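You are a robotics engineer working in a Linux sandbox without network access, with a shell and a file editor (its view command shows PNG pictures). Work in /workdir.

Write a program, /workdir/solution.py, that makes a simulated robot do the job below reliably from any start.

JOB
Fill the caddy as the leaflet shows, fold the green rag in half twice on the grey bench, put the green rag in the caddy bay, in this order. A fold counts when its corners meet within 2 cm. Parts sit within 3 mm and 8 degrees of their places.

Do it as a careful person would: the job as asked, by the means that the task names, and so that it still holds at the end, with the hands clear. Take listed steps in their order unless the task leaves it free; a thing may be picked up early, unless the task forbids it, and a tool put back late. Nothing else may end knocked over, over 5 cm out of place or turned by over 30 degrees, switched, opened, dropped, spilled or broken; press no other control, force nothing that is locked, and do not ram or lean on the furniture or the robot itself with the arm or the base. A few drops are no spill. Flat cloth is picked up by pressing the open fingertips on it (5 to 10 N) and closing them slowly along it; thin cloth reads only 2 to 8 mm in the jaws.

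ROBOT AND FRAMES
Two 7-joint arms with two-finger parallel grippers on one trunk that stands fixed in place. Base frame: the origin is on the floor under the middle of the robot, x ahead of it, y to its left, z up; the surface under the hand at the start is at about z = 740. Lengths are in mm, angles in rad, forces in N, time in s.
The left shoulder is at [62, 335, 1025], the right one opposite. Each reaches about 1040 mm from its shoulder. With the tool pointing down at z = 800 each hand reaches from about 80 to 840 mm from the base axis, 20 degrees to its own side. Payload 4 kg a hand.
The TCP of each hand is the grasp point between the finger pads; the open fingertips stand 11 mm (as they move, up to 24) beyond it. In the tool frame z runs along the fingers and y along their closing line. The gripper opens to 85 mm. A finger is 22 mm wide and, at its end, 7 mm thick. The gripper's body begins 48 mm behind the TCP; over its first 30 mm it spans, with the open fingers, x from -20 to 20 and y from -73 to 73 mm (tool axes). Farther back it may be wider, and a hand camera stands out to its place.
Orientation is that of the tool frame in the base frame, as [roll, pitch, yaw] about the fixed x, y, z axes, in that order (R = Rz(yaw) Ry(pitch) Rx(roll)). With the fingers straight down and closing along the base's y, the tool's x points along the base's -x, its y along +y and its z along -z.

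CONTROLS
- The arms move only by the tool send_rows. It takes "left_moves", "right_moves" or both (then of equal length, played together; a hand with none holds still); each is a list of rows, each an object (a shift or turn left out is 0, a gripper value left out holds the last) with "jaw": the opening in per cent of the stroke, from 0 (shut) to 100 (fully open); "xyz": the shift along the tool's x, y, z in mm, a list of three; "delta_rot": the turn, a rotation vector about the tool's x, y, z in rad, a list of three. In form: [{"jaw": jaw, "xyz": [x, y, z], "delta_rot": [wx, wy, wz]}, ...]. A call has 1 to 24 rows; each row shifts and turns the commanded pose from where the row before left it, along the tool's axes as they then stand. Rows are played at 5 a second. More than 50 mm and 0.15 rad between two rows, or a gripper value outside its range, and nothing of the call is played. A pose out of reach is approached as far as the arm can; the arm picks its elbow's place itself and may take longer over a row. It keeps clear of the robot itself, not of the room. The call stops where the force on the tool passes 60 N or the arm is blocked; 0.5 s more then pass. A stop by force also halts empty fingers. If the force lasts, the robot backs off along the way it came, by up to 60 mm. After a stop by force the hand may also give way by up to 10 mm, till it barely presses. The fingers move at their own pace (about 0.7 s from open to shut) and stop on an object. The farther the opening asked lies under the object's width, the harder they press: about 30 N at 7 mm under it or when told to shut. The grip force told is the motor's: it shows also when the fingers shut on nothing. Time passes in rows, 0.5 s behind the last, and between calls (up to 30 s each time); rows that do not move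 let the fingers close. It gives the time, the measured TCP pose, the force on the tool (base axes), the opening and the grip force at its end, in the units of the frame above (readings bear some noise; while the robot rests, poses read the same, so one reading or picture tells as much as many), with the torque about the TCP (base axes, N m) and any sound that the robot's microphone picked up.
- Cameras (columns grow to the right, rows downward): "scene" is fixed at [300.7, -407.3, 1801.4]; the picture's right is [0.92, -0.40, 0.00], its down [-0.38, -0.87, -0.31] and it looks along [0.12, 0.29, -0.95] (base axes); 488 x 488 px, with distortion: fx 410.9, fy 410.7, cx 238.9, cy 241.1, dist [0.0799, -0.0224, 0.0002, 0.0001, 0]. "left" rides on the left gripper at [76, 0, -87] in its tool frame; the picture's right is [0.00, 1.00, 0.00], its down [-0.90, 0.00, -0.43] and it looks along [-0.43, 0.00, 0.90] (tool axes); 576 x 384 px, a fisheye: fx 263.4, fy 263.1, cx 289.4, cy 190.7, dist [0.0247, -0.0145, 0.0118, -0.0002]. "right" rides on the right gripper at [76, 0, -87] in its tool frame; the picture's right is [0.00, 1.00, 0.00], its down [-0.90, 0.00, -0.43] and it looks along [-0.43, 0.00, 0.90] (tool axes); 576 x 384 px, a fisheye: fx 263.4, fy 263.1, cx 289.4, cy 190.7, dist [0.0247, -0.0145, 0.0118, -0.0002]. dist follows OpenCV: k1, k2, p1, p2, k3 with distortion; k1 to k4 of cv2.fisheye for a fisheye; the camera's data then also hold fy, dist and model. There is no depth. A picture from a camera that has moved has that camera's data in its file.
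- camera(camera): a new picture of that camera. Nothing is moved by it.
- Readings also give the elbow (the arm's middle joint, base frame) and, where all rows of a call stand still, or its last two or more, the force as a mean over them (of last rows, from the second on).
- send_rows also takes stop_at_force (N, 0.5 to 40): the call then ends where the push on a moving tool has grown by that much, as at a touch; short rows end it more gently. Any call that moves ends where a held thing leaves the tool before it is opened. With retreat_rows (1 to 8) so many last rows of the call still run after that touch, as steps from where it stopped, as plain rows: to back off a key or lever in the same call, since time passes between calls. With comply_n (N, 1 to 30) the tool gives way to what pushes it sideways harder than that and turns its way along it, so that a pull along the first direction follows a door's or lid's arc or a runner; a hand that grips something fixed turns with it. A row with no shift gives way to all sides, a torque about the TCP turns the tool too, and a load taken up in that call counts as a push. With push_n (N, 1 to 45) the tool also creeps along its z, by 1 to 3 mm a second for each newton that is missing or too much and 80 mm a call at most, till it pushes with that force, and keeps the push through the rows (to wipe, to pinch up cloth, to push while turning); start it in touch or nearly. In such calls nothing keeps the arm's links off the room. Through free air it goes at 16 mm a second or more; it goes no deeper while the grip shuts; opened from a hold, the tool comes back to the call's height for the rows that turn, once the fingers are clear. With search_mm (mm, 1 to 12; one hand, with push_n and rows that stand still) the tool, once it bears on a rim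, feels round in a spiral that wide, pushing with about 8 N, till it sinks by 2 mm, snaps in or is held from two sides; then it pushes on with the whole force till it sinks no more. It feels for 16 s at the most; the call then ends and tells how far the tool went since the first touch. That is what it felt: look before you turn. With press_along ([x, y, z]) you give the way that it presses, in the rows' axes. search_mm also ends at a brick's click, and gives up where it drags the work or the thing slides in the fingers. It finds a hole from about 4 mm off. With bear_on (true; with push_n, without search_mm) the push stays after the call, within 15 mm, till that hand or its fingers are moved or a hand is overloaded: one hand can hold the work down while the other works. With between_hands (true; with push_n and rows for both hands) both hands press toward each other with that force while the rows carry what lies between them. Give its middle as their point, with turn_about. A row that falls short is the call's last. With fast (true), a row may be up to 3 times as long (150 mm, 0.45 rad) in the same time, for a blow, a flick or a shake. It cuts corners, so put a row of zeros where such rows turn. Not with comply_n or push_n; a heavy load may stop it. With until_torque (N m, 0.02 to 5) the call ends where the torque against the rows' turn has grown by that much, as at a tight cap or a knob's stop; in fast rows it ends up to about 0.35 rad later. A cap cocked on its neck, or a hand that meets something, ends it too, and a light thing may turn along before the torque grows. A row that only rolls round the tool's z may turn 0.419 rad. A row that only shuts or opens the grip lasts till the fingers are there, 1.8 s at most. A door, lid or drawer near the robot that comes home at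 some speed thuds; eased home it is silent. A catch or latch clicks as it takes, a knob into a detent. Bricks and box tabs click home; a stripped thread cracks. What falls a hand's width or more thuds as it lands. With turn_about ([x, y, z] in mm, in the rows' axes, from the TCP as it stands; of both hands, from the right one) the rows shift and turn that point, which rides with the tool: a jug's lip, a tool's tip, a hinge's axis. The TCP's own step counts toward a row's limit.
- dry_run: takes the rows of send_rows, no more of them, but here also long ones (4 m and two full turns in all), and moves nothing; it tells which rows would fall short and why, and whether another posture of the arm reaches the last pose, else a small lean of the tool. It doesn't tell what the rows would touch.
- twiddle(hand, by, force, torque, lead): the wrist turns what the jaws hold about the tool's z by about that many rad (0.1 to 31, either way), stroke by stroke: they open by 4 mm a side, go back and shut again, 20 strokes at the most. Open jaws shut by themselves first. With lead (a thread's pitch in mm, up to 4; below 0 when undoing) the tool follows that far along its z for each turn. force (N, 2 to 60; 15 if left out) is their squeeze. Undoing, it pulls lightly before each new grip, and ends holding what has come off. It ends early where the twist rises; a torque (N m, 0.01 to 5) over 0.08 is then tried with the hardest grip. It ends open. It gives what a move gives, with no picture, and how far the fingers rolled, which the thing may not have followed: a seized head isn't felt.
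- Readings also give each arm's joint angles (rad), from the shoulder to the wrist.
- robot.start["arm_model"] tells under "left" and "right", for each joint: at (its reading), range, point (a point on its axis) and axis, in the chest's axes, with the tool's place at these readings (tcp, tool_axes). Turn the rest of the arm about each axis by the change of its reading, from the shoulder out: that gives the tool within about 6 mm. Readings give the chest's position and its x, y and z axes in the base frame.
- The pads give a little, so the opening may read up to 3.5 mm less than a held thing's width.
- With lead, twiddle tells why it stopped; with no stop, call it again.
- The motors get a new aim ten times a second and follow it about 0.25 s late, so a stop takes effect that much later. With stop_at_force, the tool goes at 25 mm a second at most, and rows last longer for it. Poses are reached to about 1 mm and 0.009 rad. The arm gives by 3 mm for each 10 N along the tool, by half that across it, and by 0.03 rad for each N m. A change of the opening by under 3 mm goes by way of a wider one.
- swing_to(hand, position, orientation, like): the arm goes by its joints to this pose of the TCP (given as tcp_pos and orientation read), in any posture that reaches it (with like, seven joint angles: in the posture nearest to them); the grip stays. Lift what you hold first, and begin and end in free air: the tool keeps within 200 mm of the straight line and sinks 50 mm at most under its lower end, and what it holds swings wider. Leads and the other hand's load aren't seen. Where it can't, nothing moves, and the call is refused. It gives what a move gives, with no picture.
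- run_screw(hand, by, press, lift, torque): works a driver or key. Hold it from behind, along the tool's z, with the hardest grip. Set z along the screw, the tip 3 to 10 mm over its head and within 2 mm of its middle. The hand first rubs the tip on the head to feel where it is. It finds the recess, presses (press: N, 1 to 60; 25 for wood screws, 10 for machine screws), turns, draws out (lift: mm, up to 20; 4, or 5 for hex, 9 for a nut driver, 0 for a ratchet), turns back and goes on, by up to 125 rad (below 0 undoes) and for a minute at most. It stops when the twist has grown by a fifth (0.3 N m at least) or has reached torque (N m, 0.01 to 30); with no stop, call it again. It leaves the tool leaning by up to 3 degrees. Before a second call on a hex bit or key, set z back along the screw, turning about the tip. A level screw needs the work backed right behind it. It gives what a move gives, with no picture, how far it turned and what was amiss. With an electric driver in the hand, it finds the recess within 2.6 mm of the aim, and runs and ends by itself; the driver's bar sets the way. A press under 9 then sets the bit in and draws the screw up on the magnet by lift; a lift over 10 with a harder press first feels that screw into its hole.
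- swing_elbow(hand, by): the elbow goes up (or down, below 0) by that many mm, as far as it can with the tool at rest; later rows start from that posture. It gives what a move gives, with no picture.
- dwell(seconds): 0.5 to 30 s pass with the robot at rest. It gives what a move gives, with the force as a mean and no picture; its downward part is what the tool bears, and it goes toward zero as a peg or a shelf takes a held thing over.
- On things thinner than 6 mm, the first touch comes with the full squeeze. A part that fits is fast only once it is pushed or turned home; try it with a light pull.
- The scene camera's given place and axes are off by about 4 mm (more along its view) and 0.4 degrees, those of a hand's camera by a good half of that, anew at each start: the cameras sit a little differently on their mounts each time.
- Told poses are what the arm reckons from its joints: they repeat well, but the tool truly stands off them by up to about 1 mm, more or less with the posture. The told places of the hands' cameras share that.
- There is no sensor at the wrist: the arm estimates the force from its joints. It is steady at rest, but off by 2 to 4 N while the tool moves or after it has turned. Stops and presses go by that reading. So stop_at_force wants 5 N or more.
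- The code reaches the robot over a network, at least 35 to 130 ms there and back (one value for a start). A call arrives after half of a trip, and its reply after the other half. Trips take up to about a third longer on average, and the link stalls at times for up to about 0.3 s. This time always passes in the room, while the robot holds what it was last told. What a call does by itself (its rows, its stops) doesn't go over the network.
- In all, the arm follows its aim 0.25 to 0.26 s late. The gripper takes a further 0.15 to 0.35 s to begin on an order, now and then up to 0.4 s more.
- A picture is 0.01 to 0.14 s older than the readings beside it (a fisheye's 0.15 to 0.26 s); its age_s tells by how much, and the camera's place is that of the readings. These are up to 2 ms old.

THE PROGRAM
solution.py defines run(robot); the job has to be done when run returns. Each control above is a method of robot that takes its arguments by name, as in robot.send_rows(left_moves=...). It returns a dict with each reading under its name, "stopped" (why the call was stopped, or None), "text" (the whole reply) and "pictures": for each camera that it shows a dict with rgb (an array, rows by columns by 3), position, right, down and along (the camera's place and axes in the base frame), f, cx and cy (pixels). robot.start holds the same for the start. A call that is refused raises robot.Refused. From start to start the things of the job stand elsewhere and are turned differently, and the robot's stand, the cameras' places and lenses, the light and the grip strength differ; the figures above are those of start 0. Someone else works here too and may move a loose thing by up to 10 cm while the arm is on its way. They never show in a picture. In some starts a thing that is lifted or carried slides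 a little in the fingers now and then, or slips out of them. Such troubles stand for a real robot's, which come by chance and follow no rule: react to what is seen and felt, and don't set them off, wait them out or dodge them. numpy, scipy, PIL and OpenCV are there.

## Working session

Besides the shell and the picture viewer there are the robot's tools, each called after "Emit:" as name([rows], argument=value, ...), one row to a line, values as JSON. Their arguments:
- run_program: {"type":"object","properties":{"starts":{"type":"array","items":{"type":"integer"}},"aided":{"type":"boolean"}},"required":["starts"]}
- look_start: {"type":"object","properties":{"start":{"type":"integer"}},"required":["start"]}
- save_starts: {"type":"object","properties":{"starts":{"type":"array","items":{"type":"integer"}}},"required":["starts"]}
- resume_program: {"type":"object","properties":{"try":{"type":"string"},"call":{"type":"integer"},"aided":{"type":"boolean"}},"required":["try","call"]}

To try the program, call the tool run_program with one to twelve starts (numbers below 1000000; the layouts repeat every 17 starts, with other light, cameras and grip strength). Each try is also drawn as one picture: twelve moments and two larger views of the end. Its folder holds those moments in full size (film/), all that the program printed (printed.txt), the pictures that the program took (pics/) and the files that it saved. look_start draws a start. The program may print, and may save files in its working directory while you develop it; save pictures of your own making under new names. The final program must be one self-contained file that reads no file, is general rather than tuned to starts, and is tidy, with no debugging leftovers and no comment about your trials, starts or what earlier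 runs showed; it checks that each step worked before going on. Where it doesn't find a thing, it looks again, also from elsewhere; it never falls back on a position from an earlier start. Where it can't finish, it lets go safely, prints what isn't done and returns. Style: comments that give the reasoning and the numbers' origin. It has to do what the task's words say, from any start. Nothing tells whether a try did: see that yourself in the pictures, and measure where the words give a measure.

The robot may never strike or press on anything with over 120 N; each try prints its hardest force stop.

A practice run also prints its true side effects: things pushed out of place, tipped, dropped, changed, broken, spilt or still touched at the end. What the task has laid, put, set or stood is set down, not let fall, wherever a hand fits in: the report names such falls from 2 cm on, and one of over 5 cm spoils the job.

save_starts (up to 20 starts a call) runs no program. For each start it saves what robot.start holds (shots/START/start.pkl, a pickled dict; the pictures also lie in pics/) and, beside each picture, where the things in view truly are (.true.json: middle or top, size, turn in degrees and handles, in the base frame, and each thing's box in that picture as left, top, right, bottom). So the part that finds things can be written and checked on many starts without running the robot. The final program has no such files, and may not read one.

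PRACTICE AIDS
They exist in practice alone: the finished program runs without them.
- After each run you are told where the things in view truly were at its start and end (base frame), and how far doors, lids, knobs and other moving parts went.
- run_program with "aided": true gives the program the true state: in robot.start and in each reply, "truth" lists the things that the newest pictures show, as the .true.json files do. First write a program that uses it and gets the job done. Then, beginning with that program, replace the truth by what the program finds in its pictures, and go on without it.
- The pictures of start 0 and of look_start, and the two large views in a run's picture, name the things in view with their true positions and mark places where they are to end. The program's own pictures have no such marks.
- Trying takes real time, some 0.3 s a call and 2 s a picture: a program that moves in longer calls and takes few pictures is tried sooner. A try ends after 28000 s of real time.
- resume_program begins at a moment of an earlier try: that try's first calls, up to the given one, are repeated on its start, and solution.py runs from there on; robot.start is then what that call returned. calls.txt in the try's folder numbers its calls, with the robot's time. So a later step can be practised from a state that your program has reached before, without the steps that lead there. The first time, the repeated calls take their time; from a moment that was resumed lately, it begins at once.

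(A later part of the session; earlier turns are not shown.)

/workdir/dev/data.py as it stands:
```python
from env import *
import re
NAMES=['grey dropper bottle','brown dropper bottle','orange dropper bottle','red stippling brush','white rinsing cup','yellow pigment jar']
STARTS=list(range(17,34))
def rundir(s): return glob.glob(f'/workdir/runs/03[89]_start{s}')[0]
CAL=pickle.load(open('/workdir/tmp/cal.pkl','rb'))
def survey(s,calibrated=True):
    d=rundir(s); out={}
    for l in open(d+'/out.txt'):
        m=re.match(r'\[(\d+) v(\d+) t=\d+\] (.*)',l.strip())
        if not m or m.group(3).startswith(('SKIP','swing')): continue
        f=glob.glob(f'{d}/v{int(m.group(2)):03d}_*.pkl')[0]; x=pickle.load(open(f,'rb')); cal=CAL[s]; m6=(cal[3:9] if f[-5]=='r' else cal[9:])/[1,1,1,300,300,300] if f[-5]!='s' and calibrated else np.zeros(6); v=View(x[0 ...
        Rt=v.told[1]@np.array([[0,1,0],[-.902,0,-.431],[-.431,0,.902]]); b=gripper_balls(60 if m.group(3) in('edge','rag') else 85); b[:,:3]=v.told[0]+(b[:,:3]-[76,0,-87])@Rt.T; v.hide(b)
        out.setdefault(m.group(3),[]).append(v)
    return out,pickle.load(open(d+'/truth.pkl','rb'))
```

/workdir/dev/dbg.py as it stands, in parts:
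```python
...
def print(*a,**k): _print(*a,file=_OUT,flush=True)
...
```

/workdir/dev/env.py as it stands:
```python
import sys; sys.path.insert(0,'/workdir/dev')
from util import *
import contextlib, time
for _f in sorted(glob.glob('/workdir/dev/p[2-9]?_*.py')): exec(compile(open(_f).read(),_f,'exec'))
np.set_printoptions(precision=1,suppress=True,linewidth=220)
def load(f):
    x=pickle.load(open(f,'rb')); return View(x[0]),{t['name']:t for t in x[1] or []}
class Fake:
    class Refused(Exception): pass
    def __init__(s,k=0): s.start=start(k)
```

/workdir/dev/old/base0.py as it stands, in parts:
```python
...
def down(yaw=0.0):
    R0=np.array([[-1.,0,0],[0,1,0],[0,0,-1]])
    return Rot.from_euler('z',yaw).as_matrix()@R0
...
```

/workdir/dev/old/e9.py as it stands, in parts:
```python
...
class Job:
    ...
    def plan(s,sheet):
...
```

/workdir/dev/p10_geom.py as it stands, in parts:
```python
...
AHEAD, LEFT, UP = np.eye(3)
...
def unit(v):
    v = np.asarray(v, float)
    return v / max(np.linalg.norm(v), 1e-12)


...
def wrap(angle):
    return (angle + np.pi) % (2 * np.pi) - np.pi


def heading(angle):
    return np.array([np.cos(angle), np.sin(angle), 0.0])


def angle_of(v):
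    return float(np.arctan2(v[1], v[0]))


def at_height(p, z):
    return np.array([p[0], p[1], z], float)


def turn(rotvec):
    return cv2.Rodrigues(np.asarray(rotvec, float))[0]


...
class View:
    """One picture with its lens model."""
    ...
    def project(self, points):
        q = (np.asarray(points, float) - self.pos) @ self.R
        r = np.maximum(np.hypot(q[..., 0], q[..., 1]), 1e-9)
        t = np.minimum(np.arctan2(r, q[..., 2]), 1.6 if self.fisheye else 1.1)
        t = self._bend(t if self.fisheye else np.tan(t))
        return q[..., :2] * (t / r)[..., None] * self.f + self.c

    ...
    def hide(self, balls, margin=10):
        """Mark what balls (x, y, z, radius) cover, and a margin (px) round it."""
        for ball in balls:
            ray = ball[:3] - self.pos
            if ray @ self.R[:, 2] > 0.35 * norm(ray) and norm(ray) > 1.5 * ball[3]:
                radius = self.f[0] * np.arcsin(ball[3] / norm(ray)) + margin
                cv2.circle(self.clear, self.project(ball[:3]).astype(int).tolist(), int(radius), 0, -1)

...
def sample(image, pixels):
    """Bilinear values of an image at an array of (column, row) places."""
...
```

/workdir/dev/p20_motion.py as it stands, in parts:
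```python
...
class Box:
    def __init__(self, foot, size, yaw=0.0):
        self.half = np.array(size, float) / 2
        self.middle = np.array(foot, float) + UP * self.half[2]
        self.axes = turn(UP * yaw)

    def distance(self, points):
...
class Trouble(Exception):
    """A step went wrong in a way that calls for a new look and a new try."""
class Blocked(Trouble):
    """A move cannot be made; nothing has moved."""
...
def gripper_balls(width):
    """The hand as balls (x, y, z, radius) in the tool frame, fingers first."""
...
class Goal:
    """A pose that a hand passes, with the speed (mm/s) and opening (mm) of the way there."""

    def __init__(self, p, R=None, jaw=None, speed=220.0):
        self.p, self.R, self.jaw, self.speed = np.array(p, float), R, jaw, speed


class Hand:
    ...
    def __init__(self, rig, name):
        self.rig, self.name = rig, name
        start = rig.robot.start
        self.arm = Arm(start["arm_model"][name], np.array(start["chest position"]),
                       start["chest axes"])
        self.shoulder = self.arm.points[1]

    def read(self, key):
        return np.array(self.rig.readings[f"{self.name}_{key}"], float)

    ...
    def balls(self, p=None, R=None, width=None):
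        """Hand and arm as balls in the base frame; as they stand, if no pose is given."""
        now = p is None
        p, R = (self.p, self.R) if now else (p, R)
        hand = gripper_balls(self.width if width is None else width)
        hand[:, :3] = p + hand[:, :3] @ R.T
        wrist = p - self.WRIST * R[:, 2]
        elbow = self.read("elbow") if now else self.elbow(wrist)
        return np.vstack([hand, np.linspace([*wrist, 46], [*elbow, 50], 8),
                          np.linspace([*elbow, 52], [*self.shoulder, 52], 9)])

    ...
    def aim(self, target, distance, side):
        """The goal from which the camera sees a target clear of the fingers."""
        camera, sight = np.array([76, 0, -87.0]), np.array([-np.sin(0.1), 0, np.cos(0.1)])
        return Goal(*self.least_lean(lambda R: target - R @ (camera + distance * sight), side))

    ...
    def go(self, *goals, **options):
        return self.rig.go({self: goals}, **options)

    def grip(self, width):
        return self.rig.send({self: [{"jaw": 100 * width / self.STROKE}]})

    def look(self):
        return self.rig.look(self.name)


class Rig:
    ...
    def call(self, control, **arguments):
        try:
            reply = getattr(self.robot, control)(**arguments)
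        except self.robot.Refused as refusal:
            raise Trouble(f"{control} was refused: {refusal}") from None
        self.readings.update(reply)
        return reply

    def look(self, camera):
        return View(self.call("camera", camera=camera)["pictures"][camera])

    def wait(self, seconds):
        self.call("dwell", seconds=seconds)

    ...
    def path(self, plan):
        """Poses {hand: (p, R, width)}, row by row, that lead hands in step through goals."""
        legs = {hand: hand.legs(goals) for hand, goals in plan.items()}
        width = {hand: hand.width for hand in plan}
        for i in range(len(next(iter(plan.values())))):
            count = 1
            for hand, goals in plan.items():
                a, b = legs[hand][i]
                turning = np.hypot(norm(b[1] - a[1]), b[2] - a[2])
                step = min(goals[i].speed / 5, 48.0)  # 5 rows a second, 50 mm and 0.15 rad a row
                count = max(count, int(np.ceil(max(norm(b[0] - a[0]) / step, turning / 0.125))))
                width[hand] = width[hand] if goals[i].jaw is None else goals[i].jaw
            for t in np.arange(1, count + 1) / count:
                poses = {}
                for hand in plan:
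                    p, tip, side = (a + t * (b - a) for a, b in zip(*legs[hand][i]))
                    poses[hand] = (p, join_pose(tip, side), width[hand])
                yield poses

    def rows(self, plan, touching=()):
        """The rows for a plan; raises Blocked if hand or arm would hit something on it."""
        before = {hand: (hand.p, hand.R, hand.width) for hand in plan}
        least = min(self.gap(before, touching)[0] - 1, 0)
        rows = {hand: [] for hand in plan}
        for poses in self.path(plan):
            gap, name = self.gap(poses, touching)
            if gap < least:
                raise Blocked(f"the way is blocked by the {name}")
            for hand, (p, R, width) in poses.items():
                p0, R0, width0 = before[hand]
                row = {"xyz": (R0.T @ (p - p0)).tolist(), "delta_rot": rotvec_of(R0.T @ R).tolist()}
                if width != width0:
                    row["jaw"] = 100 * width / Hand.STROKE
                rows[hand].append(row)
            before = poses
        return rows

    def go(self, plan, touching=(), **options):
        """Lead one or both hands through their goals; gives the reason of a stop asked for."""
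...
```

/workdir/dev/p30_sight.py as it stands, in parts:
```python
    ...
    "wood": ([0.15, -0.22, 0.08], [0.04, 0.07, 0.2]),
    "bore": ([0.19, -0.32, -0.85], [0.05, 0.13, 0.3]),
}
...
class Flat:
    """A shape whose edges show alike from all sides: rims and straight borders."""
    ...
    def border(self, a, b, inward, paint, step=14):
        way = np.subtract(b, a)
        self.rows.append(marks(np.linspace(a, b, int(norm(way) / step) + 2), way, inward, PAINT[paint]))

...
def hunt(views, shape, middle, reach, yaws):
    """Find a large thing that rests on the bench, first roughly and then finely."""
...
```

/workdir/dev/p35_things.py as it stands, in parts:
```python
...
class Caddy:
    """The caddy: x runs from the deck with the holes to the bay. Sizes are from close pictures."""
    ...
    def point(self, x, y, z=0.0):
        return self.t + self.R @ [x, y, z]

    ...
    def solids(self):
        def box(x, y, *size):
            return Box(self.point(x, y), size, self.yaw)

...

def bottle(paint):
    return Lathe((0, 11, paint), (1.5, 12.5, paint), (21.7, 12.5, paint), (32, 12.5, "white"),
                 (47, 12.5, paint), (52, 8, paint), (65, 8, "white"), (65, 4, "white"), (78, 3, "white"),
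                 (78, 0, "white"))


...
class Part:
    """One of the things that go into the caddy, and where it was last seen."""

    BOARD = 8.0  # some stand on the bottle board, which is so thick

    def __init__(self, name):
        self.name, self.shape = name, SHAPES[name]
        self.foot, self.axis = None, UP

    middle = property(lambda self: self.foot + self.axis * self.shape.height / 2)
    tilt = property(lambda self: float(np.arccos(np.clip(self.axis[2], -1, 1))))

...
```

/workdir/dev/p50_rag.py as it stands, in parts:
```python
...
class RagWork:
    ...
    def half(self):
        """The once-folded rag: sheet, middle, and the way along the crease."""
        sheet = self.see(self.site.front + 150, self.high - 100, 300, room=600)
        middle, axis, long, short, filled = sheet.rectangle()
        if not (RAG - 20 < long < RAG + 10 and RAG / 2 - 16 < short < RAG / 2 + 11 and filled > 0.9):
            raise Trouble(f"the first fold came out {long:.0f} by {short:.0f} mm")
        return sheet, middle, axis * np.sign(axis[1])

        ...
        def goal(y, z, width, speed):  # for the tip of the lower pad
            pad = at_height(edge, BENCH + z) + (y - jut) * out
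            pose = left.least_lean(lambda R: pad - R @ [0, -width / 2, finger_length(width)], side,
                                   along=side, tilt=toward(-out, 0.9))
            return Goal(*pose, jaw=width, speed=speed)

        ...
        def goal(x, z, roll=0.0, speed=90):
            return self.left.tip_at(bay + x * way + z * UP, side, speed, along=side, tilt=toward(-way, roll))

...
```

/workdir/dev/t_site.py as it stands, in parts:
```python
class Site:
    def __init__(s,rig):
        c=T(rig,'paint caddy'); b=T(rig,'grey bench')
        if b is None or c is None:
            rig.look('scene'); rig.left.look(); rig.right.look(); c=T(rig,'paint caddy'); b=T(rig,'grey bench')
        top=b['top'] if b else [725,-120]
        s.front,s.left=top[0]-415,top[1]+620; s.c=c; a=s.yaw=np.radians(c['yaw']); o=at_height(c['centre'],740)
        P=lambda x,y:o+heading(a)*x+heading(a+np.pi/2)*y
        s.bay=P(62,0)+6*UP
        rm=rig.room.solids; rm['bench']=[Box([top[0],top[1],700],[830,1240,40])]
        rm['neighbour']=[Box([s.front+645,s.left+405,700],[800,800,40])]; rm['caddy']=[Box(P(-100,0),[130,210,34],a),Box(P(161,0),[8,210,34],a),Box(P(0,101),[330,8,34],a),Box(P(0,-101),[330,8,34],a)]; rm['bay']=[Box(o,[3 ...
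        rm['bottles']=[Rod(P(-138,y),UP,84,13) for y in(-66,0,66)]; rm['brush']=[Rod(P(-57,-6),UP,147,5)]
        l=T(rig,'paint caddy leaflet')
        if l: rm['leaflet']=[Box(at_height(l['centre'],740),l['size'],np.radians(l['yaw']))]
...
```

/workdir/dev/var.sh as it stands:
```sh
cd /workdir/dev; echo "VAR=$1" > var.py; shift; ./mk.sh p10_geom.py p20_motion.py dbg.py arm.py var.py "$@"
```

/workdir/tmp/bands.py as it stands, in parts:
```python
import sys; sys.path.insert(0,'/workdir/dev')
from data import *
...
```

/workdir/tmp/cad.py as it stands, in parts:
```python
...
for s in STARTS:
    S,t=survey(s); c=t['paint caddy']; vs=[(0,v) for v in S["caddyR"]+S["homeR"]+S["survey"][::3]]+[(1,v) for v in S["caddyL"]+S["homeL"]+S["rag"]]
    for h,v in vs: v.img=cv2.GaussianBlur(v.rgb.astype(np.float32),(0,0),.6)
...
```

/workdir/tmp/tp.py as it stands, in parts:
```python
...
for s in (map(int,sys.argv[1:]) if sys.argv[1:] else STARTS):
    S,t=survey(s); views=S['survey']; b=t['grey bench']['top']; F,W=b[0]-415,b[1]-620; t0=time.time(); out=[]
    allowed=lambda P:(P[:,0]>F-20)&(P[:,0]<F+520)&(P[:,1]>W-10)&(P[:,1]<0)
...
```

View /workdir/tmp/a.png

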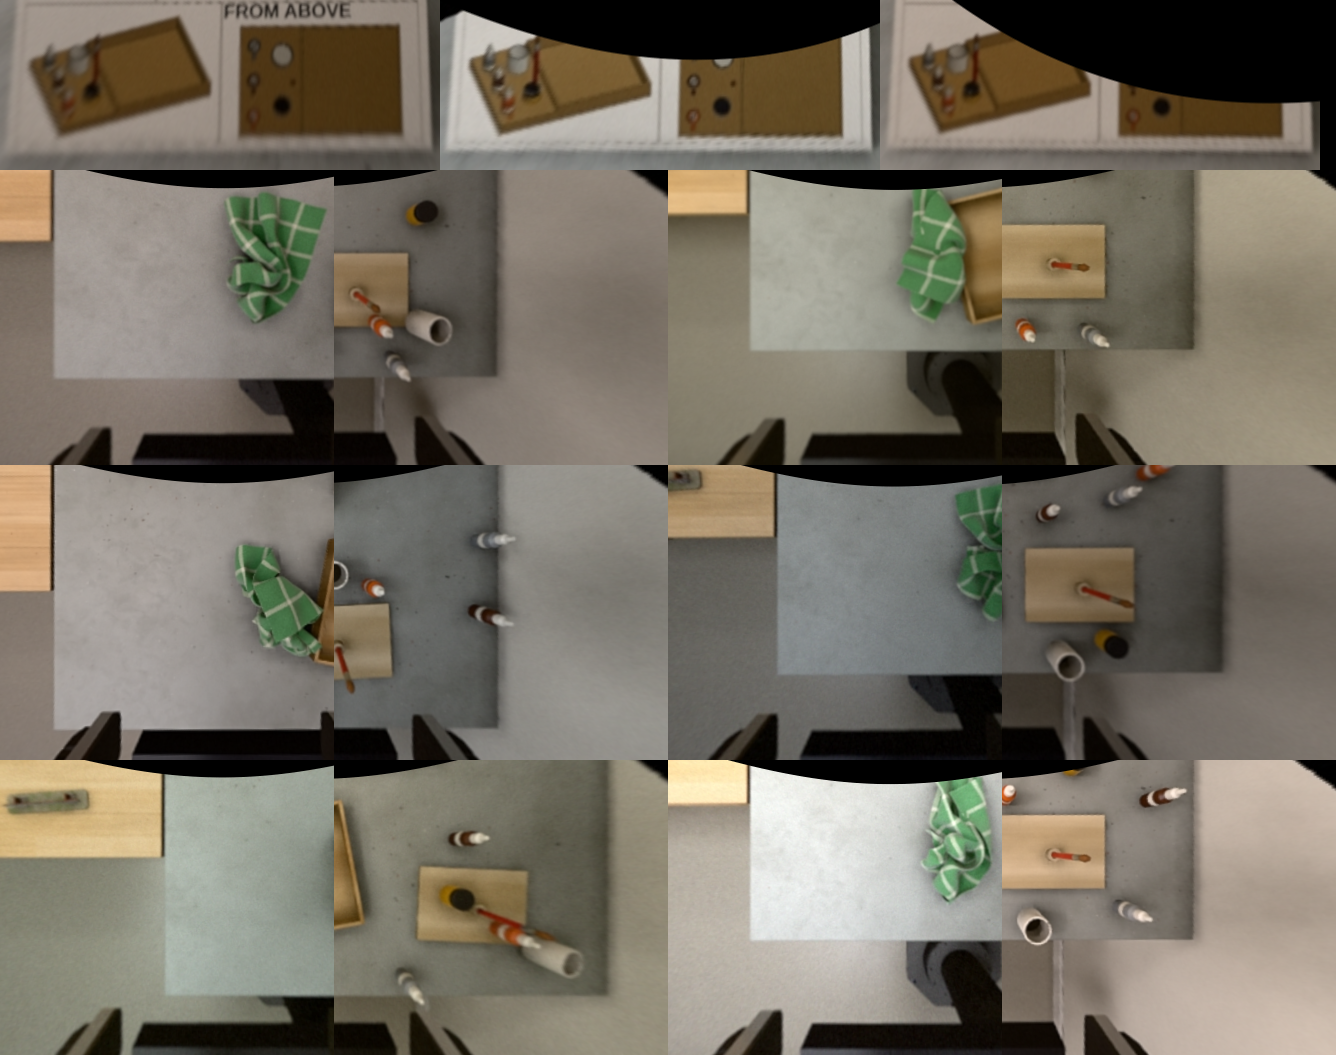

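```bash
cd /workdir/dev; python3 - <<'E'
s=open('p30_sight.py').read()
s=s.replace('''    "bore": (''','''    "print": ([0.2, -0.41, -0.46], [0.05, 0.09, 0.2]),
    "bore": (''')
s+='''

def bench_edge(view, start, way, along):
    """How far from `start` the bench ends: the first step in brightness that runs all `along`."""
    steps = np.arange(450.0)
    pixels = view.project(start + steps[:, None, None] * way + np.linspace(0, 1, 60)[:, None] * along)
    light = np.log(sample(view.smooth, pixels).mean(2) + 20)
    seen = sample(view.clear, pixels) > 0.99
    jump = np.abs(np.median((light[6:] - light[:-6]) * seen[6:] * seen[:-6], axis=1))
    first = np.argmax(jump > 0.05)  # the bench's own stains stay under 0.02
    if jump[first] <= 0.05:
        raise Trouble("the bench's edge is not in view")
    return first + 3 + np.argmax(jump[first:first + 10])
'''
open('p30_sight.py','w').write(s)

s=open('p20_motion.py').read()
s=s.replace('''    def __init__(self, foot, size, yaw=0.0):
        self.half = np.array(size, float) / 2
        self.middle = np.array(foot, float) + UP * self.half[2]
        self.axes = turn(UP * yaw)
''','''    def __init__(self, foot, size, axes=np.eye(3)):
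        self.half, self.axes = np.array(size, float) / 2, axes
        self.middle = foot + axes[:, 2] * self.half[2]
''')
s=s.replace('''    """A pose that a hand passes, with the speed (mm/s) and opening (mm) of the way there."""

    def __init__(self, p, R=None, jaw=None, speed=220.0):
        self.p, self.R, self.jaw, self.speed = np.array(p, float), R, jaw, speed
''','''    """A pose that a hand passes, with the speed (mm/s), opening and clearance of the way there."""

    def __init__(self, p, R=None, jaw=None, speed=220.0, clearance=None):
        self.p, self.R, self.jaw, self.speed = np.array(p, float), R, jaw, speed
        self.clearance = clearance
''')
s=s.replace('''        self.shoulder = self.arm.points[1]
''','''        self.shoulder = self.arm.points[1]
        self.mount = np.zeros(6)  # how its camera sits off the told place
        self.load = np.empty((0, 4))  # what it holds, as balls in the tool frame
''')
s=s.replace("hand = gripper_balls(self.width if width is None else width)","hand = np.vstack([gripper_balls(self.width if width is None else width), self.load])")
s=s.replace('''    def grip(self, width):''','''    def travel(self, goal, jaw=None):
        """Go to a goal by the lowest way that is free: up, across and down."""
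        start, base = self.p, max(self.p[2], goal.p[2])
        inner = (start + goal.p) / 2 * [1, 0.7, 0]  # room to turn in, away from the wall
        for detour, rise in itertools.product((False, True), (0, 35, 80, 130, 190)):
            stops = [(inner, self.R), (inner, goal.R)] * detour + [(goal.p, goal.R)]
            route = [Goal(at_height(start, base + rise), speed=150)]
            route += [Goal(at_height(p, base + rise), R, jaw, clearance=12) for p, R in stops]
            with contextlib.suppress(Blocked):
                return self.go(*route, Goal(goal.p, goal.R, speed=120))
        raise Blocked(f"the {self.name} hand finds no way to {np.round(goal.p)}")

    def view(self, target, distance, sides):
        """Look at a target with the camera on the first of these sides that can be reached."""
        for side in sides:
            with contextlib.suppress(Blocked):
                self.travel(self.aim(target, distance, side))
                return self.look()
        raise Blocked(f"the {self.name} hand cannot look at {np.round(target)}")

    def grip(self, width):''')
s=s.replace('''        return self.rig.look(self.name)
''','''        self.rig.wait(0.5)  # a picture is up to 0.26 s older than its pose
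        view = View(self.rig.call("camera", camera=self.name)["pictures"][self.name], self.mount)
        for hand in self.rig.hands:
            view.hide(hand.balls()[:len(gripper_balls(0)) if hand is self else None])
        return view
''')
s=s.replace('''    def look(self, camera):
        return View(self.call("camera", camera=camera)["pictures"][camera])

''','')
s=s.replace('''"""Poses {hand: (p, R, width)}, row by row, that lead hands in step through goals."""''','''"""Row by row, poses {hand: (p, R, width)} through goals, and the clearance asked there."""''')
s=s.replace("                yield poses\n","                yield poses, next(iter(plan.values()))[i].clearance\n")
s=s.replace("for poses in self.path(plan):","for poses, clearance in self.path(plan):").replace("            if gap < least:","            if gap < (least if clearance is None else clearance):")
open('p20_motion.py','w').write(s)

s=open('p35_things.py').read()
s=s.replace("return Box(self.point(x, y), size, self.yaw)","return Box(self.point(x, y), size, self.R)")
s=s.replace('''def bottle(paint):''','''# The leaflet is an A3 sheet that leans back; its frame lies at the middle of its foot.
LEAFLET_UP = unit([134, 0, 265])


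def leaflet_shape():
    """The sheet's borders and those of the two brown drawings at its foot."""
    def spot(right, up):
        return up * LEAFLET_UP - right * LEFT

    shape = Flat()
    for paint, corners in (("white", [(-210, 100), (-210, 0), (210, 0), (210, 100)]),
                           ("print", [(20, 110), (20, 15), (182, 15), (182, 110)]),
                           ("print", [(-190, 85), (-160, 17), (-12, 57)])):
        for a, b in zip(corners, corners[1:]):
            shape.border(spot(*a), spot(*b), spot(a[1] - b[1], b[0] - a[0]), paint, 22)
    return shape


def board_shape():
    shape = Flat()
    corners = np.array([[-95, -65, 8], [95, -65, 8], [95, 65, 8], [-95, 65, 8]])
    for a, b in zip(corners, np.roll(corners, -1, axis=0)):
        shape.border(a, b, np.cross(UP, b - a), "wood")
    return shape


def bottle(paint):''')
open('p35_things.py','w').write(s)
E
cat > ../tmp/ts.py <<'E'
import sys; sys.path.insert(0,'/workdir/dev')
from data import *
for s in (map(int,sys.argv[1:]) if sys.argv[1:] else STARTS):
    S,t=survey(s,False); b=t['grey bench']['top']; F,W=b[0]-415,b[1]-620; t0=time.time(); L,R=S['homeL'][0],S['homeR'][0]
    f=440-bench_edge(L,np.array([440,80,740.]),-AHEAD,300*LEFT); l=300+bench_edge(L,np.array([f+15,300,740.]),LEFT,200*AHEAD); w=-520-bench_edge(R,np.array([f+15,-520,740.]),-LEFT,260*AHEAD)
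    out=[f'edges {f-F:.0f} {l-W-1240:.0f} {w-W:.0f}']
    def rep(n,find,c,yaw): e,Rr,p=find; out.append(f'{n} {e:.2f} {np.round((p-c)[:2]).astype(int).tolist()} {np.degrees(wrap(angle_of(Rr[:,0])-yaw)):.0f} {time.time()-t0:.0f}s')
    c=t['paint caddy']; rep('caddy',hunt([R],Caddy.shape(),np.array([f+200,-100,0]),(130,260),np.arange(60)*np.pi/30),c['centre'],np.radians(c['yaw']))
    c=t['paint caddy leaflet']; a=np.radians(c['yaw']+90); rep('leaflet',hunt(S['survey'][2:],leaflet_shape(),np.array([f+400,-200,0]),(130,260),np.linspace(-.6,.6,21)),c['centre']-96*heading(a),a)
    c=t['bottle board']; rep('board',hunt(S['survey'],board_shape(),np.array(t[NAMES[3]]['centre']),15,np.arange(30)*np.pi/30-np.pi),c['centre'],np.radians(c['yaw']))
    print(s,' | '.join(out),flush=True)
E
export OMP_NUM_THREADS=1 OPENBLAS_NUM_THREADS=1; python3 ../tmp/ts.py
```

```text
17 edges -10 6 3 | caddy 0.95 [-3, -6] 0 2s | leaflet 0.78 [-3, -3] -0 3s | board 0.79 [-2, -3] 0 3s
18 edges -3 2 -5 | caddy 0.94 [0, -1] -0 2s | leaflet 0.83 [0, 1] -0 3s | board 0.85 [0, 0] 0 3s
19 edges -3 6 161 | caddy 0.88 [1, 1] -0 2s | leaflet 0.78 [1, 2] 0 3s | board 0.75 [3, 3] 0 3s
20 edges -2 7 2 | caddy 0.96 [0, 2] -0 2s | leaflet 0.85 [0, 2] -0 3s | board 0.85 [0, 3] 0 3s
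21 edges -2 1 8 | caddy 0.96 [1, 0] 0 2s | leaflet 0.83 [0, 0] -0 3s | board 0.87 [1, 1] -0 3s
22 edges -3 4 -3 | caddy 0.93 [-1, -2] 0 2s | leaflet 0.80 [-2, -2] 0 3s | board 0.83 [1, 0] 0 3s
23 edges -3 2 147 | caddy 0.92 [3, -1] -0 2s | leaflet 0.89 [3, -3] -0 3s | board 0.76 [1, -2] -0 3s
24 edges -2 7 171 | caddy 0.91 [3, -1] 0 2s | leaflet 0.79 [2, 0] -0 2s | board 0.65 [2, 1] 0 3s
25 edges -1 3 155 | caddy 0.94 [2, 2] -0 2s | leaflet 0.89 [2, 1] 0 3s | board 0.77 [2, 3] -1 3s
26 edges -3 8 12 | caddy 0.92 [1, 3] -0 2s | leaflet 0.75 [1, 1] -0 3s | board 0.89 [0, 3] -0 3s
27 edges -3 4 6 | caddy 0.95 [1, 2] -0 2s | leaflet 0.81 [-1, 3] -0 3s | board 0.78 [0, 3] 0 3s
28 edges -6 4 143 | caddy 0.95 [-1, 4] -0 2s | leaflet 0.86 [-1, 2] 0 3s | board 0.93 [0, 1] 0 3s
29 edges -6 4 10 | caddy 0.89 [-2, -3] 0 2s | leaflet 0.73 [-4, -6] 0 3s | board 0.68 [-2, 0] 0 3s
30 edges 0 3 5 | caddy 0.94 [-2, 1] -1 2s | leaflet 0.84 [0, 0] 0 3s | board 0.87 [-2, 0] -0 3s
31 edges -2 6 -3 | caddy 0.94 [0, -1] 1 2s | leaflet 0.81 [0, -1] 0 3s | board 0.87 [1, 0] 0 3s
32 edges 1 8 151 | caddy 0.82 [2, -2] -0 2s | leaflet 0.84 [3, -1] -0 3s | board 0.90 [2, -2] -0 3s
33 edges -2 5 162 | caddy 0.94 [3, 1] 0 2s | leaflet 0.86 [2, 1] 0 2s | board 0.80 [3, 2] 0 3s
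```

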